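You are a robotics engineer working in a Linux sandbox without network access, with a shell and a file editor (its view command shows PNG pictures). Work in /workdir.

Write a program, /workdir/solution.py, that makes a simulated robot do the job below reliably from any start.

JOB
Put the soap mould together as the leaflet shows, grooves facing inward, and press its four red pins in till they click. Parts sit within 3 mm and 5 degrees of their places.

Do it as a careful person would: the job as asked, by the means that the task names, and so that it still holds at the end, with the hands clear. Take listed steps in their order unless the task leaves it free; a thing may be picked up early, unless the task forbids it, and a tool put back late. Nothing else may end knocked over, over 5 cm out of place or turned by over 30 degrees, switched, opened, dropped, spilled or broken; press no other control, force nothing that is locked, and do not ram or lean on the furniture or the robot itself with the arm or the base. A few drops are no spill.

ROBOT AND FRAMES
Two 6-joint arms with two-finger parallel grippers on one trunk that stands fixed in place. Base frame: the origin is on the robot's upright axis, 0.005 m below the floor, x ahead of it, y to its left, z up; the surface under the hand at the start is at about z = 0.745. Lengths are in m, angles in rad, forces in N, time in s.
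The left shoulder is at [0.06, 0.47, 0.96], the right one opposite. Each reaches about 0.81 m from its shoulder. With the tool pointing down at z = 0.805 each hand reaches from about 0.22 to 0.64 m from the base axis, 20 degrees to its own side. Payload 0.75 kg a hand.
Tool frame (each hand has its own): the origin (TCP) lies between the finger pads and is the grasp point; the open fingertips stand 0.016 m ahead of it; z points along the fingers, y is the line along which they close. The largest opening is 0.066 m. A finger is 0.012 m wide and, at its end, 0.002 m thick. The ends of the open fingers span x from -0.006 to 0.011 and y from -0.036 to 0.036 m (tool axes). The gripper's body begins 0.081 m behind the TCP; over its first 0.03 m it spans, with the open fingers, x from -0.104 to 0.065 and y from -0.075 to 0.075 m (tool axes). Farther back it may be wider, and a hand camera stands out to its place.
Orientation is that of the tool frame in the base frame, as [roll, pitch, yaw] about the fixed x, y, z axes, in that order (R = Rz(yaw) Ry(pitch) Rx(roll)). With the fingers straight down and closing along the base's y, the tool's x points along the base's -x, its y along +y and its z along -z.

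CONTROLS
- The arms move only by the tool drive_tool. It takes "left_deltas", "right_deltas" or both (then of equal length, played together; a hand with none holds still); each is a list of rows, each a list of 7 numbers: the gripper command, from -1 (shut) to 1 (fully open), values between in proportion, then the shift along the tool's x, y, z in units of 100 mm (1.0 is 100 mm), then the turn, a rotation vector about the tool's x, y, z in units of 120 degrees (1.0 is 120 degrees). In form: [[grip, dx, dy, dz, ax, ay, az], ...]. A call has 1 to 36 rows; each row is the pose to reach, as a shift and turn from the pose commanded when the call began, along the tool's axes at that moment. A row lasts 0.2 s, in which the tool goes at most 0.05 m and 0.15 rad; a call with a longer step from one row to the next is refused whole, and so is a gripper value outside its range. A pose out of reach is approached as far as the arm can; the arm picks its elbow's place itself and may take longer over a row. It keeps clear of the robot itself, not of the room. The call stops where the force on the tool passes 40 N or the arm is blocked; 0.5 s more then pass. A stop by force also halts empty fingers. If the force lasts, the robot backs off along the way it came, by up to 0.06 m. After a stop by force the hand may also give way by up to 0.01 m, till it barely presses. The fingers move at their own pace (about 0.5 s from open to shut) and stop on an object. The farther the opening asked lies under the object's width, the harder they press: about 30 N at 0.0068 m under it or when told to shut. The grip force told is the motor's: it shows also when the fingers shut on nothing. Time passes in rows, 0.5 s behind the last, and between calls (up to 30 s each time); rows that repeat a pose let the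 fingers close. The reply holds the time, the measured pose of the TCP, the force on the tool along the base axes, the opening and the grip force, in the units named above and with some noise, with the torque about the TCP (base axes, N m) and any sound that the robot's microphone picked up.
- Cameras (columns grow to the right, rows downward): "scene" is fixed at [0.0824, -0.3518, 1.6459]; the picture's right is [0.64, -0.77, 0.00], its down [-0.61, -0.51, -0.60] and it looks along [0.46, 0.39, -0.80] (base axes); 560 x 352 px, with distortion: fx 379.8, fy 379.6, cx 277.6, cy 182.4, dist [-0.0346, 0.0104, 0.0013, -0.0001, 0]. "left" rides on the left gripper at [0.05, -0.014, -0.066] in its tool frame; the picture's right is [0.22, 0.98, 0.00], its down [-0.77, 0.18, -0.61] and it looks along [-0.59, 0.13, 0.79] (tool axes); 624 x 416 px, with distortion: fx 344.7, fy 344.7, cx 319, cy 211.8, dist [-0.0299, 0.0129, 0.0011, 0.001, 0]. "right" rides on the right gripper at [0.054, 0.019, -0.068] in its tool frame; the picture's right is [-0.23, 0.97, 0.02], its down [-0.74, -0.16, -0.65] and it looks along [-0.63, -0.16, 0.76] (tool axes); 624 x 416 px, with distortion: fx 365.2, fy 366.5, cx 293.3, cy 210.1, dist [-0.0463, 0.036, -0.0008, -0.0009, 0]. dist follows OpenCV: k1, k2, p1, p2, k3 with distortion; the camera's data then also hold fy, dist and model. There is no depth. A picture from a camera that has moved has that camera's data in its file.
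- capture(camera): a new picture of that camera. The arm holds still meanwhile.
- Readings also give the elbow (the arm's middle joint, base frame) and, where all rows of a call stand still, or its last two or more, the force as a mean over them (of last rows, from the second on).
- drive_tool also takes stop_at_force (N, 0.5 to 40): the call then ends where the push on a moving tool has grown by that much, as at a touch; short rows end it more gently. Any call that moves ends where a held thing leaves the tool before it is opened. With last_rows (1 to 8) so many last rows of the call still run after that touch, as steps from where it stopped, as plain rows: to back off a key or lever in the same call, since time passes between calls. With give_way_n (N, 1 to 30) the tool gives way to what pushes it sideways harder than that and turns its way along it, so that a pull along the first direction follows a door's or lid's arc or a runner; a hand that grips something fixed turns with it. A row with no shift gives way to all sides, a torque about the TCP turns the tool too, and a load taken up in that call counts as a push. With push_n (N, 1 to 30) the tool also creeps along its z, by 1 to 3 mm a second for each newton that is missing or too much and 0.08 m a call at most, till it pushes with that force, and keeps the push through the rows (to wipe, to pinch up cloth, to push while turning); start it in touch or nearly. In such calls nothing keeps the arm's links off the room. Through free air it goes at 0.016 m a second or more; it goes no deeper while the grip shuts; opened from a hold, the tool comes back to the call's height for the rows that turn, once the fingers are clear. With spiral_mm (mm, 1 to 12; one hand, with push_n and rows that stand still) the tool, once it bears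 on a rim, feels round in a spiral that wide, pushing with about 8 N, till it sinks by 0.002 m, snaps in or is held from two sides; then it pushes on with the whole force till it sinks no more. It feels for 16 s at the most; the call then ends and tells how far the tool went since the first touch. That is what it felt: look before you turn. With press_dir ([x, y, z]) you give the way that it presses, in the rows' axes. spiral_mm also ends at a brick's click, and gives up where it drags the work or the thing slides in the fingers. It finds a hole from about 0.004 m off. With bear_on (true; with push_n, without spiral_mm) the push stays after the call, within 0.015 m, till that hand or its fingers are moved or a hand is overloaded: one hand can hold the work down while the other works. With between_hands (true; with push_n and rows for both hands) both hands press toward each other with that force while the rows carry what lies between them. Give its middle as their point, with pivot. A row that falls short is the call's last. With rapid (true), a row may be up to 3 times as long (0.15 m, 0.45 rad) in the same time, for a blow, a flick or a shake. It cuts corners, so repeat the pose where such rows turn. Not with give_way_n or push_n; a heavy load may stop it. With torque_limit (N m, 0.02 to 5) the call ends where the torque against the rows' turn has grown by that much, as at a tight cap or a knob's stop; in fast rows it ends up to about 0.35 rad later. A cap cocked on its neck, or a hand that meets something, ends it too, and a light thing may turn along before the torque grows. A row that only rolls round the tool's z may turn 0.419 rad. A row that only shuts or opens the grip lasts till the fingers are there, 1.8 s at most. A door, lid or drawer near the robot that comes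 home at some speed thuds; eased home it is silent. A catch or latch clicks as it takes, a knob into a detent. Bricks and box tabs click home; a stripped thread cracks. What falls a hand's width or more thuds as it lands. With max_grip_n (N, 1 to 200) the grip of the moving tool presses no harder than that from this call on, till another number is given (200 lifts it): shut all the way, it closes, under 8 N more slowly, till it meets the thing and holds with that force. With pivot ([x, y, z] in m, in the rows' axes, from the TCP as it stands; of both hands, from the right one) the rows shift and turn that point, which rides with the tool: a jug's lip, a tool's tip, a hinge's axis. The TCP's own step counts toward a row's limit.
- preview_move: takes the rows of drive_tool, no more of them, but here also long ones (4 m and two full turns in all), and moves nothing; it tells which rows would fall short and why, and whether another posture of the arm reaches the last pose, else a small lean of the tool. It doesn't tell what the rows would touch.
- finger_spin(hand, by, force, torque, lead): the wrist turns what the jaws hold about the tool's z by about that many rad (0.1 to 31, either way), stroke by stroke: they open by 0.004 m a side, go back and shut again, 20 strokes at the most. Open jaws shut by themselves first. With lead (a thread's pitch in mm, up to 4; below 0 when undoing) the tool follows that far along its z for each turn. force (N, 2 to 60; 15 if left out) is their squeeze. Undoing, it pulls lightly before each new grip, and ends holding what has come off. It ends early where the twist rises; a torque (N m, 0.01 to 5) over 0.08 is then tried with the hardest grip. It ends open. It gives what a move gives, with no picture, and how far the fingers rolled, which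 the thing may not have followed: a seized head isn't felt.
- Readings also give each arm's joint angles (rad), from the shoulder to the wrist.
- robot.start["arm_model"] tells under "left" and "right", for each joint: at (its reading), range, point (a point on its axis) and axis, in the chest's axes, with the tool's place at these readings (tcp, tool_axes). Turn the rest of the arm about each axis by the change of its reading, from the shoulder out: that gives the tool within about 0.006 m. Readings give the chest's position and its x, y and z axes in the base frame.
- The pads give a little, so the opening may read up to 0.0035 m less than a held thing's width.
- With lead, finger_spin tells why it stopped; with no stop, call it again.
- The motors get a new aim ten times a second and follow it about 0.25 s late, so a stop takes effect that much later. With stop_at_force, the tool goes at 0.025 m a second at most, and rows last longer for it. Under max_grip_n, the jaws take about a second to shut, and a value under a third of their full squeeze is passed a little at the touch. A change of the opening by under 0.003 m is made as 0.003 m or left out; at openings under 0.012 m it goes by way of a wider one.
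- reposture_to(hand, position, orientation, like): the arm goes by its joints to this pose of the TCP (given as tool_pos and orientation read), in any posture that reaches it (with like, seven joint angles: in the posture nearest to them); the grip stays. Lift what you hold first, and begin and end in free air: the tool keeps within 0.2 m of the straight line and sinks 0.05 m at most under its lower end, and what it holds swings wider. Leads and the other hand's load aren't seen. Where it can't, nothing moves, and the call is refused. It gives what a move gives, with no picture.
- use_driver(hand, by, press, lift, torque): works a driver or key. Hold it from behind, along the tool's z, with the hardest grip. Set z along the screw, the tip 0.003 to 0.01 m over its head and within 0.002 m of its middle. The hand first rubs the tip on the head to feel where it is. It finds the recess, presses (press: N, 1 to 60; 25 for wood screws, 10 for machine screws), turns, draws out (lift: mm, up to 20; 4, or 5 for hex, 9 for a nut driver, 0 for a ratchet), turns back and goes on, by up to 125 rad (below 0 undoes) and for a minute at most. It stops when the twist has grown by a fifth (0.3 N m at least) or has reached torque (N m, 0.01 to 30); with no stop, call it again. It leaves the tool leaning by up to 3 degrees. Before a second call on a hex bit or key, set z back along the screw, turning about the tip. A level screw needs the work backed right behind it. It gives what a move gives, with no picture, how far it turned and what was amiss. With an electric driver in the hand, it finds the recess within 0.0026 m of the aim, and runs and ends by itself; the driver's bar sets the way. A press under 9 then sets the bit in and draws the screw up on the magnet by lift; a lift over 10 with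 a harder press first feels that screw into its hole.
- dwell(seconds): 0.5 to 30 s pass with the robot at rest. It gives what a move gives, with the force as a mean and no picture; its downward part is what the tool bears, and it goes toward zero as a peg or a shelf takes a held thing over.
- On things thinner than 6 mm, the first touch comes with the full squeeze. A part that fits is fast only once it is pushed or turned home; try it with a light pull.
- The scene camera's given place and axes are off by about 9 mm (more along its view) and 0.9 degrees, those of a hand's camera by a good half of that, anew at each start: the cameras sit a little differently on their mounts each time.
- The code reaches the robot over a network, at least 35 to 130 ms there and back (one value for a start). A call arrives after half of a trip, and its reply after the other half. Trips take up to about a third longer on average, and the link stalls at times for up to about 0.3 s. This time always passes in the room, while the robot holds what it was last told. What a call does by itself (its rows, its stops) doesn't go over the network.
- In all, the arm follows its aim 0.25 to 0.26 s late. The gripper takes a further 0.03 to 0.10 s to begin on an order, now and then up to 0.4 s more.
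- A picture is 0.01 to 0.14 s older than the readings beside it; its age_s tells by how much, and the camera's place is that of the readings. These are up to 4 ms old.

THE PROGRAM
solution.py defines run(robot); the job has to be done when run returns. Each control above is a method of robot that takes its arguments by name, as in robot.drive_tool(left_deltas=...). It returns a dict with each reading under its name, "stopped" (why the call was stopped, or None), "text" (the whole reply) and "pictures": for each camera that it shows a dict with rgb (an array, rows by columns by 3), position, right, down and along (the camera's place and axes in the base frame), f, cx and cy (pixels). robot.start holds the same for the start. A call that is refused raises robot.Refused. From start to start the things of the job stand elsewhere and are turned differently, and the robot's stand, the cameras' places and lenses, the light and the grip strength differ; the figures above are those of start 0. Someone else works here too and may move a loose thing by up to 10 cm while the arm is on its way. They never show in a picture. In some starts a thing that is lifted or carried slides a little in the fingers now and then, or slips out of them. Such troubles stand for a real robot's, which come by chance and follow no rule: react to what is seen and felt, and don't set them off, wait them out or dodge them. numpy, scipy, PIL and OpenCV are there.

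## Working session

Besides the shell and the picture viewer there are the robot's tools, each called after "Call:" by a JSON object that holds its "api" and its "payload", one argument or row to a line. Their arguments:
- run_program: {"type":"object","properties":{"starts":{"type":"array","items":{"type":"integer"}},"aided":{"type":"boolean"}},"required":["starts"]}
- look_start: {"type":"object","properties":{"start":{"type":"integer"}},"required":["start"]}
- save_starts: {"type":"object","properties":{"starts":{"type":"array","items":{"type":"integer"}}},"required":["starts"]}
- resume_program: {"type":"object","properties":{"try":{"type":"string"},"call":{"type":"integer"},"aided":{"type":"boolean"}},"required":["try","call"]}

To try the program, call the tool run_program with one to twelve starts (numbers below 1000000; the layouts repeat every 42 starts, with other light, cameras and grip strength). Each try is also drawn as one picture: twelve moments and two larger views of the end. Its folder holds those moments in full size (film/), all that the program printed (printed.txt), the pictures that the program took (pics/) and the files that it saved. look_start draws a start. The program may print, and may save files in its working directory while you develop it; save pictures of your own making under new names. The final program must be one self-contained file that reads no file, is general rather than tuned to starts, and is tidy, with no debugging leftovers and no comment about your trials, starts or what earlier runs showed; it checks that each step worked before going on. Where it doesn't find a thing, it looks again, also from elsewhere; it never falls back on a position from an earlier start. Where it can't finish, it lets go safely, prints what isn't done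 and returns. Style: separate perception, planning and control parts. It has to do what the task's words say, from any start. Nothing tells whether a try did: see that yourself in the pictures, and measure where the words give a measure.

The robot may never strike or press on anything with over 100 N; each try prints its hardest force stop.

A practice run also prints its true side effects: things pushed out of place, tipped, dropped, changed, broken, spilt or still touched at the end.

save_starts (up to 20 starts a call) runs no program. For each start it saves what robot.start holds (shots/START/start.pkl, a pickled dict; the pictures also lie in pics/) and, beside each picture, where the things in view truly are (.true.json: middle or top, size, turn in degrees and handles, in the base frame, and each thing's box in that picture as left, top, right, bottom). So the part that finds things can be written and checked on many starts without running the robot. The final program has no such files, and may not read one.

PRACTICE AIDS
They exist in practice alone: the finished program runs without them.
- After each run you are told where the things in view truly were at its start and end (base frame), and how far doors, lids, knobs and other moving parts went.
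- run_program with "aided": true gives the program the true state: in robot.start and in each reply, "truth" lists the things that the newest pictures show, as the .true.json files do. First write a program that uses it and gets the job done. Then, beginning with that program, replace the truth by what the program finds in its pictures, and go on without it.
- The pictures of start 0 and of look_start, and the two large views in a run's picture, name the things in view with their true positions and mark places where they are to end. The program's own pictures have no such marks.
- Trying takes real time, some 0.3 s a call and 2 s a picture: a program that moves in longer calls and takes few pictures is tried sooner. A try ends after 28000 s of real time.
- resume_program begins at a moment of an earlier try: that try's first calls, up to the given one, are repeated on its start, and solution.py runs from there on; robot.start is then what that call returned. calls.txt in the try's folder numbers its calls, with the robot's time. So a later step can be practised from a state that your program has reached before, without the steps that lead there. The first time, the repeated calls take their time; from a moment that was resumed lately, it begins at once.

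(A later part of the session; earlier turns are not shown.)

```bash
cd /workdir; cat src/k_*; cat src/c_*
```

```text
# ==================================================================================================
# The job
# ==================================================================================================

NOMINAL_TABLE = 0.745
MOST_STEPS, MOST_SETBACKS = 150, 8  # in all, and in a row
MISHAPS = Setback, ValueError, LookupError, cv2.error  # the latter from a fit with nothing to go on
SURVEYS = (((0.28, 0.02), (0.34, 0.24), (0.56, 0.22), (0.47, 0.35), (0.6, 0.44), (0.38, 0.46)),
           ((0.36, 0.08), (0.22, 0.16), (0.26, 0.38), (0.5, 0.56), (0.7, 0.5), (0.68, 0.3), (0.45, 0.2)))


class Job:
    def __init__(self, robot):
        self.driver = Driver(robot)
        self.bench = Bench(self.driver.arms, NOMINAL_TABLE)
        self.skills = Skills(self.driver, self.bench)
        self.skills.job = self  #DBG
        self.router = None
        self.agenda = [self.get_bearings, self.take_stock, self.draw_base_near]  # to do before going on
        self.reviewed = False  # whether the mould has been looked over since it was last touched

    def locate_base(self):
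        bench, views = self.bench, [self.driver.capture()]
        for arm in bench.arms:
            self.skills.go(arm, arm.rest)
        base = None if bench.setbacks else find_base(views + [self.driver.capture()], bench.table)
        for x, y in np.roll([(0.46, 0.06), (0.46, -0.06), (0.46, 0.2), (0.46, -0.2), (0.36, 0.01)],
                            -bench.setbacks, 0):
            if base is None:
                arm = bench.arms[int(y < 0)]
                base = find_base([self.skills.look(arm, np.array([x, y, bench.table]), 0.42)], bench.table)
                self.skills.go(arm, arm.rest)
        if base is None:
            raise Setback("the mould's base is not to be seen")
        bench.base = base

    def get_bearings(self):
        """Finds the base, and calibrates both arms on it."""
        bench, views = self.bench, []
        for arm in bench.arms:
            arm.set_errors(0 * arm.errors)
        self.locate_base()
        for arm in bench.arms:
            for posture in plan_calibration(bench, arm, 11):
                self.skills.go(arm, posture)
                views.append(self.driver.capture(arm))
            self.skills.go(arm, arm.rest)
        views = calibrate(bench.arms, bench.base, views)
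        if min(sum(view.arm is arm for view in views) for arm in bench.arms) < 8 - bench.setbacks:
            raise Setback("the pictures of the base disagree")
        for arm in bench.arms:
            arm.tint = find_tint([view for view in views if view.arm is arm], bench.base)
        keep("calibrated", views, bench)  #DBG
        bench.table, bench.homes["base"] = bench.base.pose[2, 3], Part("base", bench.base.pose, 1)
        bench.parts = [bench.base, find_leaflet(views + [self.driver.capture()], bench)]

    def look_at_mould(self, count=2):
        """Finds the mould anew in at least so many views, and gives them."""
        bench, views = self.bench, []
        for distance, arm in itertools.product((0.3, 0.36, 0.44), bench.arms):
            if not arm.load:
                views.append(self.skills.look(arm, bench.base.middle, distance, views))
                if len(views) >= count and find_mould(views, bench):
                    return views
        raise Setback("the mould is not to be found")

    def take_stock(self, views=()):
        """Looks over the table for the loose things, and again from elsewhere if any are lacking."""
        bench, views = self.bench, list(views)
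        for targets in SURVEYS:
            for arm, sign in zip(bench.arms, (1, -1)):
                for target in np.c_[np.multiply(targets, [1, sign]), [bench.table] * len(targets)]:
                    if not len(bench.outline) or bench.inset(target) > -0.03:
                        views.append(self.skills.look(arm, target, 0.35))
                self.skills.go(arm, arm.rest)
            keep("stock", views, bench)  #DBG
            bench.outline = find_outline(views, bench)
            bench.fence = find_fence(bench.outline)
            find_stock(views, bench)
            note("STOCK", len(bench.parts), [kind for kind in SEATS if lacking(bench, kind)])  #DBG
            sure = all(part.quality > GOOD for part in bench.loose)
            if sure and not any(lacking(bench, kind) for kind in (*SEATS, "block")):
                break

    def draw_base_near(self):
        for _ in range(3):
            if plan := plan_draw(self.bench):
                self.skills.draw_base(*plan)
                self.look_at_mould()

    def review(self):
        views = self.look_at_mould(4)
        keep("review", views, self.bench)  #DBG
        review_mould(views, self.bench)
        self.reviewed = True

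    def recover(self):
        """Gets the hands clear after a setback, and looks at things anew."""
        bench = self.bench
        self.get_clear()
        views = self.look_at_mould()
        if any(arm.load for arm in bench.arms):
            review_mould(views, bench)
        else:
            self.take_stock(views)

    def get_clear(self):
        bench = self.bench
        for arm in bench.arms:
            if arm.load and arm.opening < EMPTY_OPENING:
                bench.parts.remove(arm.load)
                arm.load = None
        for arm in bench.arms:
            if bench.clearance(*arm.balls(loaded=True)) < ELBOW_ROOM / 2:
                self.skills.rise(arm)

    def advance(self):
        """Takes the next step toward filling one of the seats whose turn it is."""
        bench, skills, self.reviewed = self.bench, self.skills, False
        kinds, indices = zip(*bench.due_seats)
        for arm in bench.arms:
            if arm.load and arm.load.kind != kinds[0]:
                return skills.put_down(arm, plan_lay_aside(bench, arm))
        for part in bench.mould[1:]:
            if not part.checked and not any(arm.load for arm in bench.arms):
                return skills.press_home(part) if part.kind == "pin" else skills.coax_home(part)
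        if kinds[0] == "pin" and not any(arm.load for arm in bench.arms) and (plan := plan_slide(bench)):
            return skills.slide(*plan)
        if not self.router or self.router.sample.kind != kinds[0]:
            self.router = Router(bench, kinds[0])
        step = self.router.next_step(indices)
        note("ROUTE", harness.rdesc(step))  #DBG
        if step.action == "pick":
            skills.pick(step.arm, step.part, step.target)
        elif step.action == "hand over":
            skills.hand_over(step.arm, step.target)
        elif step.action == "put down":
            skills.put_down(step.arm, step.target)
        else:
            Fitting(skills, step.arm, step.target).perform()

    def work(self):
        bench, fewest = self.bench, len(self.bench.open_seats)
        for _ in range(MOST_STEPS):
            if 14 - len(bench.open_seats) >= harness.STOP: return  #DBG
            if bench.setbacks >= MOST_SETBACKS or self.reviewed and not bench.open_seats:
                break
            try:
                if self.agenda:
                    self.agenda[0]()
                    self.agenda.pop(0)
                elif bench.open_seats:
                    self.advance()
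                else:
                    self.review()
                checkpoint(self, f"step{14 - len(bench.open_seats)}")  #DBG
            except MISHAPS as setback:
                if not isinstance(setback, Setback): note("CRASH", harness.traceback.format_exc())  #DBG
                print(f"Setback: {setback}.")
                note("SETBACK", setback)  #DBG
                bench.setbacks += 1
                for arm in bench.arms:
                    arm.failures += 1
                if bench.parts and self.recover not in self.agenda:
                    self.agenda.insert(0, self.recover)
                checkpoint(self, "setback")  #DBG
            if len(bench.open_seats) < fewest:
                bench.setbacks, fewest = 0, len(bench.open_seats)
        self.finish()

    def finish(self):
        """Lays down what is still held, takes the hands away and tells how the job stands."""
        bench = self.bench
        for arm in bench.arms * 3:
            with suppress(*MISHAPS):
                self.get_clear()
                if arm.load:
                    self.skills.put_down(arm, plan_lay_aside(bench, arm))
        for arm in bench.arms:
            with suppress(*MISHAPS):
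                self.skills.go(arm, arm.rest)
        undone = [kind for kind, _ in bench.open_seats]
        undone += [part.kind for part in bench.parts if part.checked and not bench.sits(part)]
        for kind in SEATS:
            if kind in undone:
                print(f"Not done: {undone.count(kind)} of the {kind}s are not in place.")
        if not undone:
            print("The mould is put together and its pins are pressed home.")
        note("FINISH", undone)  #DBG


def run(robot):
    Job(robot).work()
# ==================================================================================================
# Models: the kit. Measures are in mm; all of them scale together by a factor that is measured.
# A flat part has x along it, z up and its origin under its middle; a wall's grooves face +y.
# A pin has its origin at its point and z toward its head.
# ==================================================================================================

BOARD, LINER = (287.4, 222.3, 16.75), (212.0, 148.6, 3.9)
CORNER_X, CORNER_Y = 114.0, 82.3  # the pins' holes
WALL_THICKNESS, WALL_HEIGHT = 15.3, 41.8
NOTCH_WIDTH, NOTCH_DEPTH = 17.15, 21.5
NOTCH_PLAY, LINER_PLAY = 0.9, 0.35  # from its place, how far a wall may shift in a notch or to the liner
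GROOVE_WIDTH, GROOVE_DEPTH = 4.4, 3.83
LONG_GROOVES, SHORT_GROOVES = (-64.5, -21.5, 21.5, 64.5), (-25.4, 25.4)
DIVIDER_THICKNESS, DIVIDER_HEIGHT, SLOT_WIDTH, SLOT_DEPTH = 3.0, 36.9, 3.6, 19.3
PIN_LENGTH, PIN_RADIUS, HEAD_LENGTH, HEAD_RADIUS = 70.0, 3.55, 18.3, 9.55
RIM, LAP, SHAFT = BOARD[2] + WALL_HEIGHT, WALL_HEIGHT - NOTCH_DEPTH, PIN_LENGTH - HEAD_LENGTH
HEAD_MIDDLE = SHAFT + HEAD_LENGTH / 2
PIN_SLOPE = (HEAD_RADIUS - PIN_RADIUS) / SHAFT  # of a pin that lies flat
PIN_RIMS = ((1.8, 0.0, "steel", -90, -20),  # radius, z, material, how the faces below and above it slope
            (9.2, 52.0, "red", -90, 0), (9.55, 67.0, "red", 0, 45), (6.6, 70.0, "red", 45, 90))
BLOCK, HOLDER = (172.3, 34.3, 32.0), (176.3, 95.6, 18.6)
HOLDER_FLOOR = 8.8
LEAFLET, LEAFLET_LEAN = (460.0, 30.0, 350.0), 33 * DEG  # generous: it is only to be kept clear of

# The colours by which edges are told; the block is darker, but shows against its own shadow.
COLOURS = {"mat": (95, 140, 105), "wall": (230, 170, 105), "board": (185, 128, 90),
           "white": (235, 235, 232), "blue": (95, 160, 215), "red": (220, 50, 60),
           "steel": (190, 185, 180), "block": (235, 175, 135), "holder": (80, 60, 52),
           "hole": (45, 30, 20)}
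MATERIAL = {name: index for index, name in enumerate(COLOURS)}
UNPAINTED = -1


def edge_samples(points, tangents, weight, paint=UNPAINTED):
    """Rows of point, tangent, weight, and the material that is known to lie on the left."""
    rows = np.empty((len(points), 8))
    rows[:, :3], rows[:, 3:6], rows[:, 6], rows[:, 7] = points * MM, tangents, weight, paint
    return rows


def circle(count):
    """Radial and tangential unit vectors round the z axis."""
    spokes = turn("z", np.arange(count) * 2 * np.pi / count)
    return spokes[:, :3, 0], spokes[:, :3, 1]


class Shape:
    """A rigid shape: boxes that fill it, and sample points on its edges."""
    softness = 0.0  # how blurred its edges look

    def __init__(self):
        self.boxes = np.empty((0, 2, 3))
        self.materials = np.empty(0, int)
        self.samples = np.empty((0, 8))

    @property
    def material(self):
        return list(COLOURS)[self.materials[0]]

    def outline(self, eye):
        """The edge samples that may show from this point of view."""
        return self.samples

    def add_box(self, low, high, material):
        self.boxes = np.concatenate([self.boxes, np.array([[low, high]]) * MM])
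        self.materials = np.append(self.materials, MATERIAL[material])
        self.low, self.high = self.boxes[:, 0].min(0), self.boxes[:, 1].max(0)

    def add_edge(self, start, end, weight, trim):
        size, along = length(end - start), unit(end - start)
        trim = min(trim, size / 2)
        count = max(1, round((size - 2 * trim) / (1.2 if size < 6 else 2 if size < 20 else 4)))
        places = trim + (np.arange(count) + 0.5) / count * (size - 2 * trim)
        self.samples = np.r_[self.samples, edge_samples(start + np.outer(places, along), along, weight)]

    def add_holes(self, centres, radius):
        radial, tangent = circle(14)
        rims = [edge_samples(c + radius * radial, tangent, 1.5, MATERIAL["hole"]) for c in centres]
        self.samples = np.vstack([self.samples, *rims])
        return self

    def add_solid(self, size, material, cuts=(), floor=0.0, trim=1.0, top=1.0, foot=0.3, upright=1.0):
        """A block less some box-shaped cuts; top, foot and upright weigh its kinds of edges."""
        low = np.array([-size[0] / 2, -size[1] / 2, floor])
        bounds = np.clip(np.reshape([(low, low + size), *cuts], (-1, 3)), low, low + size)
        planes = [np.unique(column) for column in bounds.T]
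        middles = np.stack(np.meshgrid(*[(p[1:] + p[:-1]) / 2 for p in planes], indexing="ij"), -1)
        filled = np.ones(middles.shape[:3], bool)
        for cut_low, cut_high in cuts:
            filled &= ~((middles > cut_low) & (middles < cut_high)).all(-1)
        for i, layer in enumerate(filled):
            j, k = np.nonzero(layer)
            self.add_box((planes[0][i], planes[1][j.min()], planes[2][k.min()]),
                         (planes[0][i + 1], planes[1][j.max() + 1], planes[2][k.max() + 1]), material)
        for axis in range(3):
            cells = np.moveaxis(np.pad(filled, 1), axis, 2).astype(int)
            convex = cells[1:, 1:] + cells[:-1, 1:] + cells[1:, :-1] + cells[:-1, :-1] == 1
            ends = np.argwhere(np.diff(convex, axis=2))
            ends = np.insert(ends[:, :2], axis, ends[:, 2], axis=1)
            for start, end in np.stack([planes[k][ends[:, k]] for k in range(3)], -1).reshape(-1, 2, 3):
                weight = upright if axis == 2 else foot if start[2] == floor else top
                if weight:
                    self.add_edge(start, end, weight, trim)
        return self


class PinShape(Shape):
    """A round pin, whose outline depends on the point of view."""
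    softness = 0.8 * MM

    def __init__(self):
        super().__init__()
        head = 0.95 * HEAD_RADIUS
        self.add_box((-PIN_RADIUS, -PIN_RADIUS, 0), (PIN_RADIUS, PIN_RADIUS, SHAFT), "steel")
        self.add_box((-head, -head, SHAFT), (head, head, PIN_LENGTH), "red")

    def outline(self, eye):
        eye, up = eye / MM, np.array([0, 0, 1.0])
        facing, rows = unit(eye * [1, 1, 0]), []
        for sign in (-1, 1):
            aside = sign * np.cross(up, facing)
            shaft = PIN_RADIUS * aside + np.outer(np.arange(6, SHAFT - 1, 1.5), up)
            clear = length(np.cross(HEAD_MIDDLE * up - shaft, unit(eye - shaft))) > 1.3 * HEAD_RADIUS
            rows.append(edge_samples(shaft[clear], sign * up, 0.5, MATERIAL["steel"]))
            flank = HEAD_RADIUS * aside + np.outer(np.arange(SHAFT + 2, PIN_LENGTH - 3.5, 1.2), up)
            rows.append(edge_samples(flank, sign * up, 1.0, MATERIAL["red"]))
        for radius, height, material, *slopes in PIN_RIMS:
            radial, tangent = circle(int(8 + 3.4 * radius))
            rim = radius * radial + height * up
            lower, upper = (((np.cos(slope) * radial + np.sin(slope) * up) * (eye - rim)).sum(1) > 0
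                            for slope in np.radians(slopes))
            shows = (lower != upper) & ((height > SHAFT + 2) | (radial @ facing > -0.9))
            way = np.where(upper, 1, -1)[shows, None]
            rows.append(edge_samples(rim[shows], way * tangent[shows], 1.0, MATERIAL[material]))
        return np.vstack(rows)


def wall_shape(size, corner, grooves, notch_up):
    cuts = [((x - GROOVE_WIDTH / 2, WALL_THICKNESS / 2 - GROOVE_DEPTH, -1),
             (x + GROOVE_WIDTH / 2, 99, 99)) for x in grooves]
    bottom, top = (WALL_HEIGHT - NOTCH_DEPTH, 99) if notch_up else (-1, NOTCH_DEPTH)
    cuts += [((x - NOTCH_WIDTH / 2, -99, bottom), (x + NOTCH_WIDTH / 2, 99, top))
             for x in (-corner, corner)]
    shape = Shape().add_solid((size, WALL_THICKNESS, WALL_HEIGHT), "wall", cuts)
    return shape.add_holes(grid((-corner, corner), [0], [bottom if notch_up else WALL_HEIGHT]), 4.3)


def divider_shape(size, material, slots, slots_up):
    bottom, top = (DIVIDER_HEIGHT - SLOT_DEPTH, 99) if slots_up else (-1, SLOT_DEPTH)
    cuts = [((x - SLOT_WIDTH / 2, -99, bottom), (x + SLOT_WIDTH / 2, 99, top)) for x in slots]
    return Shape().add_solid((size, DIVIDER_THICKNESS, DIVIDER_HEIGHT), material, cuts)


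SHAPES = {
    "base": Shape().add_solid(BOARD, "board", trim=8, top=0.6, foot=0.25, upright=0)
                   .add_solid(LINER, "white", floor=BOARD[2], trim=3, foot=0, upright=0)
                   .add_holes(grid((-CORNER_X, CORNER_X), (-CORNER_Y, CORNER_Y), [BOARD[2]]), 4.0),
    "long wall": wall_shape(270.0, CORNER_X, LONG_GROOVES, True),
    "short wall": wall_shape(206.5, CORNER_Y, SHORT_GROOVES, False),
    "long divider": divider_shape(218.2, "white", LONG_GROOVES, True),
    "short divider": divider_shape(154.9, "blue", SHORT_GROOVES, False),
    "pin": PinShape(),
    "block": Shape().add_solid(BLOCK, "block", trim=4, foot=0.6, upright=0.8)
                    .add_holes(grid(LONG_GROOVES, [0], [BLOCK[2]]), 4.15),
    "holder": Shape().add_solid(HOLDER, "holder", trim=4, top=0.5, foot=0.15, upright=0),
    "leaflet": Shape().add_solid(LEAFLET, "white", top=0, foot=0, upright=0),
}


def seat(x, y, z, degrees=0):
    return shift(x * MM, y * MM, z * MM) @ turn("z", degrees * DEG)


# Where the parts belong on the base, in the leaflet's order. The base's +y points away from the robot.
SEATS = {
    "long wall": [seat(0, CORNER_Y, BOARD[2], 180), seat(0, -CORNER_Y, BOARD[2])],
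    "short wall": [seat(CORNER_X, 0, BOARD[2], 90), seat(-CORNER_X, 0, BOARD[2], -90)],
    "pin": [seat(x, y, RIM - SHAFT) for y in (CORNER_Y, -CORNER_Y) for x in (-CORNER_X, CORNER_X)],
    "long divider": [seat(0, y, RIM - DIVIDER_HEIGHT) for y in SHORT_GROOVES[::-1]],
    "short divider": [seat(x, 0, RIM - DIVIDER_HEIGHT, 90) for x in LONG_GROOVES],
}
# The heights over its seat at which each kind has to slip into, or past, the parts of another kind.
GATES = {
    "long wall": ((LINER[2], "base"),),
    "short wall": ((WALL_HEIGHT, "long wall"), (LAP, "long wall"), (LINER[2], "base")),
    "pin": ((SHAFT, "short wall"),),
    "long divider": ((DIVIDER_HEIGHT, "short wall"),),
    "short divider": ((DIVIDER_HEIGHT, "long wall"), (DIVIDER_HEIGHT - SLOT_DEPTH, "long divider")),
}


class Part:
    """One thing on the table, where it is believed to be."""

    def __init__(self, kind, pose, scale, seat=None, askew=False):
        self.kind, self.pose, self.scale = kind, pose, scale
        self.askew = askew  # whether it may be leaning on something
        self.seat = seat  # its index in SEATS once it is in the mould
        self.checked = False  # whether it has been seen to sit there properly
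        self.quality = 1.0  # of the fit by which it was found
        self.pushes = 0  # that it has had to make it drop home

    @property
    def shape(self):
        return SHAPES[self.kind]

    @property
    def size(self):
        return (self.shape.high - self.shape.low) * self.scale

    @property
    def middle(self):
        return apply(self.pose, [0, 0, self.size[2] / 2])

    @property
    def top(self):
        return apply(self.pose, [0, 0, self.size[2]])

    @property
    def corners(self):
        return apply(self.pose, grid(*zip(self.shape.low, self.shape.high)) * self.scale)

    @property
    def marks(self):
        """The points, in its own frame, by which its place is judged: the leading ones, then its top."""
        x, _, z = self.size
        ends = [[0, 0, 0]] if self.kind == "pin" else [[-x / 2, 0, 0], [x / 2, 0, 0]]
        return np.array(ends + [[0, 0, z]])

    def balls(self):
        """Balls (x, y, z, radius) that roughly fill the part, in its own frame."""
        x, y, z = self.size
        if self.kind == "pin":
            shaft = [[0, 0, h, PIN_RADIUS] for h in range(3, 52, 8)]
            head = [0, 0, HEAD_MIDDLE, HEAD_RADIUS]
            return np.array(shaft + [head]) * MM * self.scale
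        radius = min(y, z) / 2
        rows = [np.linspace(radius, side - radius, int((side - 2 * radius) / 0.014 + 1.9))
                for side in (x, y, z)]
        return grid(*rows, [radius]) - [x / 2, y / 2, 0, 0]

    def gap_to(self, other):
        balls = self.balls()
        return (other.distance(apply(self.pose, balls[:, :3])) - balls[:, 3]).min()

    def overhangs(self, other):
        centres = apply(inverse(other.pose) @ self.pose, self.balls()[:, :3])
        return (np.abs(centres[:, :2]) < other.size[:2] / 2).all(1).any()

    def distance(self, points):
        """Signed distance of points from the part, leaving out its notches and grooves."""
        local = apply(inverse(self.pose), points) / self.scale
        shape = self.shape
        boxes = shape.boxes if len(shape.boxes) <= 2 else [(shape.low, shape.high)]
        return np.minimum.reduce([box_distance(local, *box) for box in boxes]) * self.scale


class Bench:
    """The robot's arms, the table and the things on it."""

    def __init__(self, arms, table):
        self.arms, self.table = arms, table
        self.base, self.parts = None, []
        self.homes = {}  # the base and the block as they stood before they were moved
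        self.outline = np.empty((0, 2))  # of the table's top
        self.fence = np.array([0.2, -0.98, 0]), 0.62  # a wary guess at the room's wall, till it is seen
        self.setbacks, self.dice = 0, np.random.default_rng(0)

    def other(self, arm):
        return self.arms[arm is self.arms[0]]

    @property
    def mould(self):
        return [self.base] + [part for part in self.parts if part.seat is not None]

    @property
    def resting(self):
        return [part for part in self.parts if all(part is not arm.load for arm in self.arms)]

    @property
    def loose(self):
        return [part for part in self.resting if part.seat is None and part.kind not in ("base", "leaflet")]

    @property
    def strays(self):
        """The loose parts that lie on the base, in the way."""
        return [part for part in self.loose if part.kind in SEATS and part.overhangs(self.base)]

    @property
    def open_seats(self):
        taken = [(part.kind, part.seat) for part in self.parts if part.checked]
        return [(kind, k) for kind in SEATS for k in range(len(SEATS[kind])) if (kind, k) not in taken]

    @property
    def due_seats(self):
        """The open seats whose turn it is."""
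        return [seat for seat in self.open_seats if seat[0] == self.open_seats[0][0]]

    def whim(self, count):
        """Random costs, growing with the setbacks in a row, so that a plan that failed isn't repeated."""
        return self.setbacks * self.dice.random(count)

    def inset(self, point):
        """How far a point lies inside the table's outline."""
        return cv2.pointPolygonTest(self.outline, (float(point[0]), float(point[1])), True)

    def insets(self, part, poses):
        """How far a part would lie inside the table's outline in each of some poses."""
        return np.array([min(map(self.inset, marks)) for marks in apply(poses, part.marks)])

    def seat_pose(self, kind, index):
        local = SEATS[kind][index]
        return self.base.pose @ frame(local[:3, :3], local[:3, 3] * self.base.scale)

    def misses(self, part):
        """How far a seated part's marks are off their places, along the seat's axes."""
        return apply(inverse(self.seat_pose(part.kind, part.seat)) @ part.pose, part.marks) - part.marks

    def sits(self, part):
        """Whether a seated part is near enough its place; all but bare long walls are held in it if down."""
        bare = part.kind == "long wall" and self.is_free(part)
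        limits = (5, 5, 2.4) if not bare else (2.2, 3.6, 2.4) if part.checked else (1.6, 2.6, 2.4)
        misses = self.misses(part) / MM
        return (np.c_[np.abs(misses[:, :2]), misses[:, 2]] < limits).all()

    def is_free(self, part):
        """Whether a seated part could be taken out again."""
        covered = any(mate == part.kind for other in self.mould[1:] for _, mate in GATES[other.kind])
        return not covered and part.kind != "pin"

    def judge(self, part):
        """Counts a part that has been measured in its seat as done, as yet to be pushed, or as loose."""
        note("PLACED", part.kind, part.seat, self.sits(part), self.misses(part) / MM)  #DBG
        if part.kind == "pin":
            *aside, height = self.misses(part)[0] / MM
            stays = length(aside) < 5
            part.checked = stays and height < (2.5 if part.checked else 1.0)
        else:
            part.checked = self.sits(part) or not self.is_free(part)
            lodged = (np.abs(self.misses(part)) < np.array([14, 16, LAP + 7]) * MM).all()
            stays = part.checked or lodged and part.kind == "short wall"
        part.seat = part.seat if stays else None

    def crossings(self, kind, index, gate):
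        """Where a seat meets the parts at one of its gates: the points as they should be and as they are."""
        seat, (height, mate_kind), pairs = self.seat_pose(kind, index), gate, []
        if mate_kind == "base":
            reach = np.abs(SEATS[kind][index][:3, 0]) @ LINER / 2
            return np.array([apply(seat, grid((-reach, reach), [0], [height]) * MM * self.base.scale)] * 2)
        for mate in self.mould[1:]:
            home = self.seat_pose(mate.kind, mate.seat)
            along, across, up = apply(inverse(home) @ seat, [0, 0, height * MM * mate.scale])
            if mate.kind == mate_kind and (kind != "pin" or abs(across) < 0.01):
                pairs.append([apply(pose, [along, 0, up]) for pose in (home, mate.pose)])
        return np.swapaxes(pairs, 0, 1)

    def berth(self, kind, index, gate):
        """A seat's pose, moved with the parts that it meets at one of its gates."""
        points = self.crossings(kind, index, gate)[..., :2]
        (proper, actual), lines = points.mean(1), (points[:, -1] - points[:, 0]) @ [1, 1j]
        motion = shift(*actual) @ turn("z", np.angle(lines[1] * lines[0].conj())) @ shift(*-proper)
        return motion @ self.seat_pose(kind, index)

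    def clearance(self, centres, radii, ignore=(), table=True):
        """How far each set of balls stays from the furniture and the resting things."""
        gaps = np.minimum(centres[..., 2] - self.table if table else 1.0, box_distance(centres, *PLATFORM))
        gaps = np.minimum(gaps, self.fence[1] - centres @ self.fence[0])
        for part in self.resting:
            if part not in ignore:
                low, high = part.corners.min(0) - 0.08, part.corners.max(0) + 0.08
                near = (centres[..., 2] < high[2]) & (centres[..., 0] > low[0])
                near &= (centres[..., 1] > low[1]) & (centres[..., 1] < high[1])
                gaps[near] = np.minimum(gaps[near], part.distance(centres[near]))
        return (gaps - radii).min(-1)
```

```bash
cd /workdir; cat src/j_*
```

```text
# ==================================================================================================
# Control: looking, picking and handing over
# ==================================================================================================

PADS = shift(z=0.01)  # where a hand grips, from its TCP
TIP = (0, 0, FINGERTIP)
HAND_AIM = np.array([2, 1, 2, 55, 100, 40])  # tolerances for an open hand, in mm and mrad
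GUIDED_AIM = np.array([0.35, 0.35, 0.9, 40, 25, 10])  # and for work among the parts of the mould


class Skills:
    def __init__(self, driver, bench):
        self.driver, self.bench = driver, bench

    def go(self, arm, posture):
        """Takes an arm to a posture through free air, sending the other one to rest if need be."""
        other = self.bench.other(arm)
        crowded = gap_between(arm.balls(posture, loaded=True), other.balls()) < ELBOW_ROOM
        way = plan_transit(self.bench, arm, posture)
        if (crowded or way is None) and not other.load:
            if (away := plan_transit(self.bench, other, other.rest)) is not None:
                self.driver.transit(other, away)
                way = plan_transit(self.bench, arm, posture)
        if way is None:
            raise Setback(f"the {arm.side} arm finds no free way")
        self.driver.transit(arm, way)

    def stand_by(self, arm, postures, part=None):
        """Takes the free hand to where it can watch a part while the other arm takes some postures."""
        self.driver.jaws[arm] = arm.opening = FULL_OPENING
        self.go(arm, plan_watch(self.bench, arm, postures, part))
        arm.lookout = arm.camera()[:3, 3]

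    def look(self, arm, target, distance, earlier=()):
        self.driver.jaws[arm] = arm.opening = FULL_OPENING
        self.go(arm, plan_look(self.bench, arm, target, distance, earlier))
        return self.driver.capture(arm)

    def reach(self, arm, goal, laxity):
        """Takes the open hand straight to a pose, to within some multiple of the usual tolerances."""
        ran, touching = self.driver.glide(arm, goal, stop_at_force=20), self.driver.push[arm] > 5
        if (touching or not ran) and length(offset(arm.tool(), goal)[:3]) > 0.004:
            raise Setback(f"the {arm.side} hand met something")
        self.driver.hem_in(arm, touching)
        self.driver.settle(arm, PADS, goal @ PADS, laxity * HAND_AIM, tries=3)
        if length(offset(arm.tool() @ PADS, goal @ PADS)[:3]) > 0.008:
            raise Setback(f"the {arm.side} hand fell short")

    def rise(self, arm, height=HOVER):
        """Lifts the hand straight up by a height, or as far as the arm reaches."""
        goals = shift(z=np.linspace(0, height, 13)) @ arm.tool()
        self.driver.glide(arm, goals[np.cumprod(within_reach(arm, goals)).sum() - 1])

    def grip(self, arm, part, width):
        self.driver.set_jaws(arm, 0, rows=4)
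        note(" grip", arm.opening / MM, width / MM, self.driver.reading[f"{arm.side}_gripper_force"])  #DBG
        if not max(width - 0.0055, EMPTY_OPENING) < arm.opening < width + 0.003:
            self.driver.set_jaws(arm, max(width, arm.opening) + 0.012)
            raise Setback(f"the {arm.side} hand missed the {part.kind}")
        arm.load, arm.hold, arm.failures = part, inverse(arm.tool()) @ part.pose, 0

    def release(self, arm, room):
        arm.load = None
        self.driver.set_jaws(arm, min(arm.opening + room, FULL_OPENING), rows=3)
        self.driver.hem_in(arm, False)

    def take(self, arm, part, grasp):
        """Looks at a resting part twice, comes straight down on it and grips it."""
        driver, bench = self.driver, self.bench
        variant = pick_variants(part)[0][pick_costs(bench, arm, part, grasp[None]).argmin()]
        overview = self.look(arm, part.middle, 0.15 + 0.3 * part.size[0])
        if not track_part([overview], bench, part):
            raise Setback(f"the {part.kind} is not where it was")
        hovers = arm.solve(shift(z=HOVER + np.arange(4) * 0.02) @ part.pose @ variant @ grasp.poses)
        self.go(arm, hovers[np.minimum(bench.clearance(*arm.balls(hovers)), 0.008).argmax()])
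        close_up = driver.capture(arm)
        if not track_part([overview, close_up], bench, part) or belied([close_up], bench, [part]):
            raise Setback(f"the {part.kind} has been moved")
        goal = part.pose @ variant @ grasp.poses
        driver.jaws[arm] = pick_openings(bench, part, goal[None], grasp.widths[None])[0][0]
        goal = shift(z=max(bench.table - lowest_tip(goal, driver.jaws[arm]) - 0.5 * MM, 0)) @ goal
        self.reach(arm, shift(z=0.03) @ goal, 1.2)
        self.reach(arm, goal, 0.8)
        self.grip(arm, part, grasp.widths)
        arm.hold = arm.hold @ variant

    def pick(self, arm, part, grasp):
        self.take(arm, part, grasp)
        self.rise(arm, HOVER + 0.01)

    def slide(self, arm, part, grasp, motion):
        """Moves a part along the table without lifting it."""
        self.take(arm, part, grasp)
        try:
            self.driver.glide(arm, shift(z=0.001) @ motion @ arm.tool())
        finally:
            self.release(arm, 0.012)
        self.rise(arm)

    def hand_over(self, giver, grasp):
        driver, bench = self.driver, self.bench
        taker, part = bench.other(giver), giver.load
        self.go(giver, giver.solve(plan_meeting(bench, giver, grasp) @ inverse(giver.hold)))
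        self.stand_by(taker, [giver.joints])
        views = [driver.capture(taker), driver.capture(giver)]
        find_load(views, bench, giver, carried=True)
        self.go(taker, taker.solve(part.pose @ grasp.poses @ shift(z=-HOVER)))
        views.append(driver.capture(taker))
        found = find_load(views, bench, giver)
        keep("hold", views, part, bench.parts)  #DBG
        if not found:
            raise Setback(f"the {part.kind} cannot be made out in the {giver.side} hand")
        goal = part.pose @ grasp.poses
        driver.jaws[taker] = grasp.widths + 0.014
        try:
            self.reach(taker, goal @ shift(z=-0.03), 2)
            self.reach(taker, goal, 0.8)
            self.grip(taker, part, grasp.widths)
            self.release(giver, 0.018)
        finally:
            idle = giver if taker.load else taker
            driver.glide(idle, plan_retreat(bench, idle), LOADED_PACE)

    def put_down(self, arm, goal):
        driver, part = self.driver, arm.load
        self.go(arm, arm.solve(shift(z=HOVER + 0.02) @ goal))
        for height in (0.02, *np.arange(0.012, -0.011, -0.003)):
            if not driver.glide(arm, shift(z=height) @ goal) or driver.push[arm] > 3:
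                break
        self.release(arm, 0.02)
        part.pose = goal @ arm.hold
        self.rise(arm)

    def press_home(self, pin):
        """Bears down on a pin with the shut fingertips, harder and harder till it clicks."""
        driver, bench = self.driver, self.bench
        arm, goal = plan_press(bench, pin)
        edge = apply(inverse(goal), pin.top)
        driver.jaws[arm] = 0
        self.go(arm, arm.solve(shift(z=HOVER) @ goal))
        self.stand_by(bench.other(arm), [arm.joints, arm.solve(goal)], pin)
        self.inspect(pin)
        if pin.checked:
            return
        goal = shift(*pin.top - apply(goal, edge)) @ goal
        self.reach(arm, shift(z=0.006) @ goal, 0.7)
        driver.hem_in(arm)
        clicks, force, home = driver.clicks, 2, pin.top[2] - bench.misses(pin)[0, 2]
        point = apply(arm.tool(), edge)
        while driver.clicks == clicks and force < 36 and point[2] > home - 0.004:
            ran = driver.press(arm, point, np.r_[pin.top[:2], point[2] - 0.002], force)
            before, point = point, apply(arm.tool(), edge)
            note(" press", force, driver.push[arm], (point - np.r_[pin.top[:2], home]) / MM, np.array(driver.reading[f"{arm.side}_ft_force"]))  #DBG
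            sunk = before[2] - point[2]
            force = max(force + 3 * (sunk < 0.0015) - 3 * (sunk > 0.004), 2) if ran else np.inf
        if driver.clicks > clicks and force < 36:  # the catch takes a little short of home
            driver.press(arm, point, np.r_[pin.top[:2], point[2] - 0.002], force)
        pin.checked = driver.clicks > clicks or abs(point[2] - home) < 0.0035
        pin.pose = bench.seat_pose("pin", pin.seat) @ shift(z=0 if pin.checked else max(point[2] - home, 0))
        driver.press(arm, point, point + [0, 0, 0.006], -3)
        self.rise(arm)

    def coax_home(self, wall):
        """Gives a short wall that rests in the notches, or a wall under it, a push so that it drops home."""
        driver, bench = self.driver, self.bench
        arm, touch, opening, part, step = plan_coax(bench, wall)
        contact, back = inverse(part.pose) @ touch, shift(*-STAND_OFF * unit(step))
        wall.pushes += 1
        driver.jaws[arm] = opening
        self.go(arm, arm.solve(shift(z=HOVER) @ back @ touch))
        self.stand_by(bench.other(arm), [arm.joints, arm.solve(touch)], wall)
        self.inspect(wall)
        if wall.checked:
            return
        touch = part.pose @ contact
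        self.reach(arm, shift(z=0.03) @ back @ touch, 1.5)
        self.reach(arm, shift(z=0.002) @ back @ touch, 1)
        goal = shift(*step) @ shift(z=-0.4 * length(step)) @ touch  # sinking, so as not to hold the wall up
        driver.hem_in(arm)
        driver.glide(arm, goal, CREEPING_PACE)
        lag = np.inf
        for _ in range(2):
            point = apply(arm.tool(), TIP)
            left = apply(goal, TIP) - point
            note(" pushed", -left @ unit(step) / MM, -left / MM, np.array(driver.reading[f"{arm.side}_ft_force"]))  #DBG
            gain, lag = lag - left @ unit(step), left @ unit(step)
            if lag < 0.8 * MM or gain < 0.5 * MM:
                break
            driver.inch(arm, point, left, gauge(wall.pose, GUIDED_AIM))
        note(" pushed", (apply(arm.tool(), TIP) - apply(goal, TIP)) @ unit(step) / MM, np.array(driver.reading[f"{arm.side}_ft_force"]))  #DBG
        driver.glide(arm, back @ arm.tool())
        self.rise(arm)
        self.inspect(wall)
        if not wall.checked and wall.pushes % 5 == 0:
            raise Setback("the short wall does not drop home")

    def inspect(self, part):
        """Measures where a part that has been let go in the mould has come to rest."""
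        bench = self.bench
        views = [self.driver.capture(arm) for arm in bench.arms]
        found = find_seated(views, bench, part)
        keep("placed", views, part, bench.parts)  #DBG
        if found:
            track_mould(views, bench)
            bench.judge(part)
        if not found or part.seat is None:
            raise Setback(f"the {part.kind} does not sit in its place")

    def draw_base(self, arm, tool, hook, distance):
        """Hooks the shut fingers behind the liner and draws the base toward the robot."""
        driver, base = self.driver, self.bench.base
        way, fingers = -base.pose[:3, 1], finger_points(0, np.linspace(FINGERTIP, 0, 17)).reshape(-1, 3)
        low = apply(inverse(base.pose) @ tool, fingers) - hook
        slack = low[low[:, 2] < LINER[2] * MM, 1].min()
        driver.jaws[arm] = 0
        self.go(arm, arm.solve(shift(z=HOVER) @ tool))
        self.reach(arm, shift(z=0.01) @ tool, 1.5)
        driver.glide(arm, shift(z=-0.004) @ tool)
        for aim in np.arange(0.004, slack + distance + 0.04, 0.004):
            ran = driver.drag(arm, shift(*aim * way) @ shift(z=-0.008) @ tool)
            moved = arm.tool()[:3, 3] - tool[:3, 3]
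            note(" drag", aim / MM, moved @ base.pose[:3, :3] / MM, np.array(driver.reading[f"{arm.side}_ft_force"]))  #DBG
            if not ran or moved @ way > slack + distance - 0.003:
                break
        base.pose = drawn(base, hook, moved @ way - slack)
        self.rise(arm)


# ==================================================================================================
# Control: setting a part into its seat while the other hand's camera watches
# ==================================================================================================

OVER, UNDER = 0.0022, 0.0028  # how far over a gate a part is centred, and how far under it is then sent
STEP_DOWN = 0.005  # so little that a part which is caught bears only a few newtons
FLOOR, LEDGE = (0.0, "base"), (LAP, "long wall")  # the seat and the notches' floor, taken as gates
HEAD_START = 0.005  # by which one end of a bar goes in before the other
LODGING = 5  # mm by which a short wall is set toward the robot, so that the notches guide and bear it
AIR_AIM = np.array([2, 2, 2, 15, 8, 3.5])  # tolerances for a bar in free air, in mm and mrad
PIN_AIM = np.array([2, 2, 2, 14, 14, 200])
SETTING_AIM = np.array([1.3, 1.5, 3.5])  # tolerances for the ends of a long wall as it is let go, in mm


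class Fitting:
    """One hand's work of setting its load into a seat.

    The part is turned only in free air; among the other parts it is guided by pure shifts.
    """

    def __init__(self, skills, arm, index):
        self.skills, self.driver, self.bench = skills, skills.driver, skills.bench
        self.arm, self.part, self.index = arm, arm.load, index
        self.gates = GATES[self.part.kind][:1 if self.part.kind == "short wall" else None]
        self.catches = dict.fromkeys([*self.gates, FLOOR, LEDGE], 0)  # how often it was caught at each
        self.seen = False  # whether the part has been made out since it was carried
        self.choose_variant(0)
        self.aim_at(self.gates[0])

    def choose_variant(self, reluctance):
        arm, variants = self.arm, seat_variants(self.part)[0]
        costs = place_costs(self.bench, arm, self.part, self.index, grasp_of(arm), 0.03)[:, 0]
        costs += reluctance * travel(arm.joints, arm.solve(self.seat @ variants @ inverse(arm.hold)))
        if not np.isfinite(costs.min()):
            raise Setback(f"the {self.part.kind} has slid too far in the fingers")
        self.variant = variants[costs.argmin()]

    def aim_at(self, gate):
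        """Aims at a gate: clear of the liner, and elsewhere a little otherwise after each catch."""
        count = self.catches[gate]
        radius = np.sqrt(count) if self.part.kind == "pin" else 0.15 * count
        spiral = radius * np.array([np.cos(2.4 * count), np.sin(2.4 * count)])
        self.aside = MM * np.array([0, -0.7 - 0.5 * min(count, 4)] if gate[1] == "base" else spiral)
        if self.part.kind == "short wall":
            sideways = -0.6 if gate == LEDGE else 0.35 * (-1) ** count * ((count % 7 + 1) // 2)
            self.aside = MM * np.array([-LODGING * SEATS["short wall"][self.index][1, 0], sideways])
        self.gate, self.level = gate, gate[0] * MM * self.part.scale

    @property
    def seat(self):
        return self.bench.seat_pose(self.part.kind, self.index)

    def goal(self, height, tilt=0.0):
        """Where the part should be with its lower end at a height over the gate."""
        height += self.level + abs(tilt) * CORNER_Y * MM
        berth = self.bench.berth(self.part.kind, self.index, self.gate)
        return berth @ shift(*self.aside, height) @ turn("y", tilt) @ self.variant

    def leads(self):
        """The part's points that are to pass the gate, and their ways to where they are to pass it."""
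        passing = self.seat @ shift(*self.aside, self.level) @ self.variant
        proper, actual = self.bench.crossings(self.part.kind, self.index, self.gate)
        points = apply(self.part.pose @ inverse(passing), proper)
        return points, actual - points

    def heights(self):
        return -self.leads()[1][:, 2]

    def pending(self):
        """Which of these points are not through: still over the gate, or gone down beside it."""
        astray = np.abs(self.leads()[1] @ self.seat[:3, :2]) / MM
        return (self.heights() > -1.2 * MM) | (astray > (8, 2.5 if "divider" in self.part.kind else 8)).any(1)

    def watch(self):
        """Measures the part and the mould anew; tells whether the part was made out."""
        views = [self.driver.capture(arm) for arm in self.bench.arms]
        found = find_load(views, self.bench, self.arm, carried=not self.seen)
        self.seen |= found
        keep("watch", views, self.part, self.bench.parts)  #DBG
        track_mould(views, self.bench, self.arm if found else None)
        note(" AT", self.level / MM, -self.leads()[1] @ self.seat[:3, :3] / MM, "push", self.driver.push[self.arm], "" if found else "BLIND")  #DBG
        keep("watch", views, self.part, self.bench.parts)  #DBG
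        return found

    def approach(self):
        arm, watcher = self.arm, self.bench.other(self.arm)
        heights = OVER, -self.level, HOVER + 0.015 - self.level
        postures = [arm.solve(self.goal(height) @ inverse(arm.hold)) for height in heights]
        self.skills.go(arm, postures[-1])
        self.skills.stand_by(watcher, postures)
        self.watch()
        self.choose_variant(1.0)

    def slant(self):
        """The tilt that sends one end ahead: that which is farther from the hand."""
        if self.part.kind in ("pin", "long wall"):
            return 0.0
        side = -np.copysign(1, (self.variant @ inverse(self.arm.hold) @ PADS)[0, 3])
        return side * HEAD_START / length(np.subtract(*self.leads()[0]))

    def line_up(self):
        """Turns the part to suit its seat while it sinks through free air, the joints' play taken up."""
        arm, driver = self.arm, self.driver
        driver.hem_in(arm, False)
        for laxity in (1, 1.3, 1.8):
            tilt, tolerances = self.slant(), laxity * (PIN_AIM if self.part.kind == "pin" else AIR_AIM)
            for height in (0.036, 0.024):
                driver.glide(arm, self.goal(height, tilt) @ inverse(arm.hold))
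            if not self.watch():
                raise Setback(f"the {self.part.kind} cannot be made out in the {arm.side} hand")
            for height in np.linspace(self.heights().min() - 0.003, 0.008, 5):
                if driver.settle(arm, arm.hold, self.goal(height, self.slant()), tolerances, tries=1):
                    return

    def guide(self, height, leading=slice(None), force=2, trims=4):
        """Shifts the part till its leading points are a height over the gate, or under it, or it bears."""
        def wanted():
            ways = self.leads()[1][leading]
            return np.r_[ways.mean(0)[:2], height + (ways[:, 2].min() if height < 0 else ways[:, 2].max())]

        for extra in range(-int(abs(wanted()[2]) / STEP_DOWN), trims + 1):
            point, way, extra = self.leads()[0][leading].mean(0), wanted(), max(extra, 0)
            centred = length(way[:2]) < (0.4 + 0.06 * extra) * MM
            if way[2] > -1 * MM if height < 0 else centred and abs(way[2]) < 1.5 * MM:
                break
            way[2] = np.clip(way[2] - 0.6 * MM * extra * (height < 0), -STEP_DOWN, 2 * STEP_DOWN)
            engaged = self.gate != self.gates[0] or self.heights().min() + way[2] < 1.5 * MM
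            self.driver.hem_in(self.arm, engaged)
            self.driver.inch(self.arm, point, way, gauge(self.seat, GUIDED_AIM))
            note("  guide", height / MM, -self.leads()[1] @ self.seat[:3, :3] / MM, self.driver.push[self.arm])  #DBG
            lag = self.leads()[0][leading, 2].mean() - point[2] - way[2]
            if lag > 1.5 * MM and self.driver.push[self.arm] > force:
                break

    def thread(self, gate):
        """Takes the part through a gate, its lower end first; tells whether the way down is open."""
        first = gate == self.gates[0]
        self.aim_at(gate)
        for _ in range(4):
            pending, heights = self.pending(), self.heights()
            if not pending.any():
                break
            leading = pending & ((heights < heights[pending].min() + 0.0025) | (gate[1] == "base"))
            if not 0.8 * MM < heights[leading].min() < 0.006:
                self.guide(0.005, leading, trims=0)
                self.watch()
            self.guide(OVER, leading, trims=7)
            for depth in (UNDER, 1.6 * UNDER):  # farther, if it is too near the gate to tell
                self.guide(-min(depth, self.level), leading, force=2 if first and pending.all() else 3.5)
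                self.watch()
                if not -2 * MM < self.heights()[leading].max() < -0.6 * MM:
                    break
            if self.pending()[leading].any():
                note("CAUGHT", self.part.kind, self.index, self.gate[0], leading, self.pending())  #DBG
                self.catches[gate] += 1
                if first and self.pending().all() or abs(self.part.pose[2, 0]) > 0.07:
                    return False
            self.aim_at(gate)
        note("THROUGH", self.part.kind, self.index, self.gate[0], self.pending(), "attempt", self.catches[gate])  #DBG
        return not self.pending().any()

    def go_in(self):
        for attempt in range(7):
            self.line_up()
            if all(self.thread(gate) for gate in self.gates):
                self.set_down()
                if self.part.kind != "long wall" or self.stands_square(1 + attempt / 4):
                    return
            self.aim_at(self.gates[0])
            self.guide(0.005, trims=0)
        raise Setback(f"the {self.part.kind} does not go in")

    def set_down(self):
        if self.part.kind == "pin":  # it would jam if it were held all the way
            return self.guide(0.012 - self.level)
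        if self.part.kind == "short wall":  # it finds its laps best by its own weight
            self.aim_at(LEDGE)
            return self.guide(OVER, trims=1)
        self.aim_at(FLOOR)
        if self.part.kind != "long wall":
            self.aside = np.zeros(2)
            return self.guide(-0.1 * MM, force=5)
        for inward in (0.15 * MM, 0.8 * MM):  # till an end lies against the liner
            self.aside = np.array([0, inward])
            self.guide(0)
            self.watch()
            gaps = self.leads()[1] @ self.seat[:3, 1] - inward
            if gaps.min() < 0 or gaps.max() < 0.8 * MM:
                break

    def stands_square(self, laxity):
        """Whether a long wall that has been set down is near enough its place to be let go."""
        ways = self.leads()[1] @ self.seat[:3, :3] - np.r_[self.aside, 0]
        note(" square", laxity, -ways / MM)  #DBG
        return (np.abs(ways) < laxity * SETTING_AIM * MM).all()

    def let_go(self):
        part = self.part
        self.skills.release(self.arm, 0.026 if part.kind == "long wall" else 0.014)
        part.pose, part.seat = part.pose @ inverse(self.variant), self.index
        self.skills.rise(self.arm)

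    def perform(self):
        self.approach()
        checkpoint(self.skills.job, "over")  #DBG
        try:
            self.go_in()
        except Setback:
            self.aim_at(self.gates[0])
            if not self.pending().any():  # to lift it now could carry other parts along
                self.let_go()
            raise
        self.let_go()
        if self.part.kind != "pin":
            self.driver.set_jaws(self.arm, FULL_OPENING, rows=1)
            self.skills.inspect(self.part)
```

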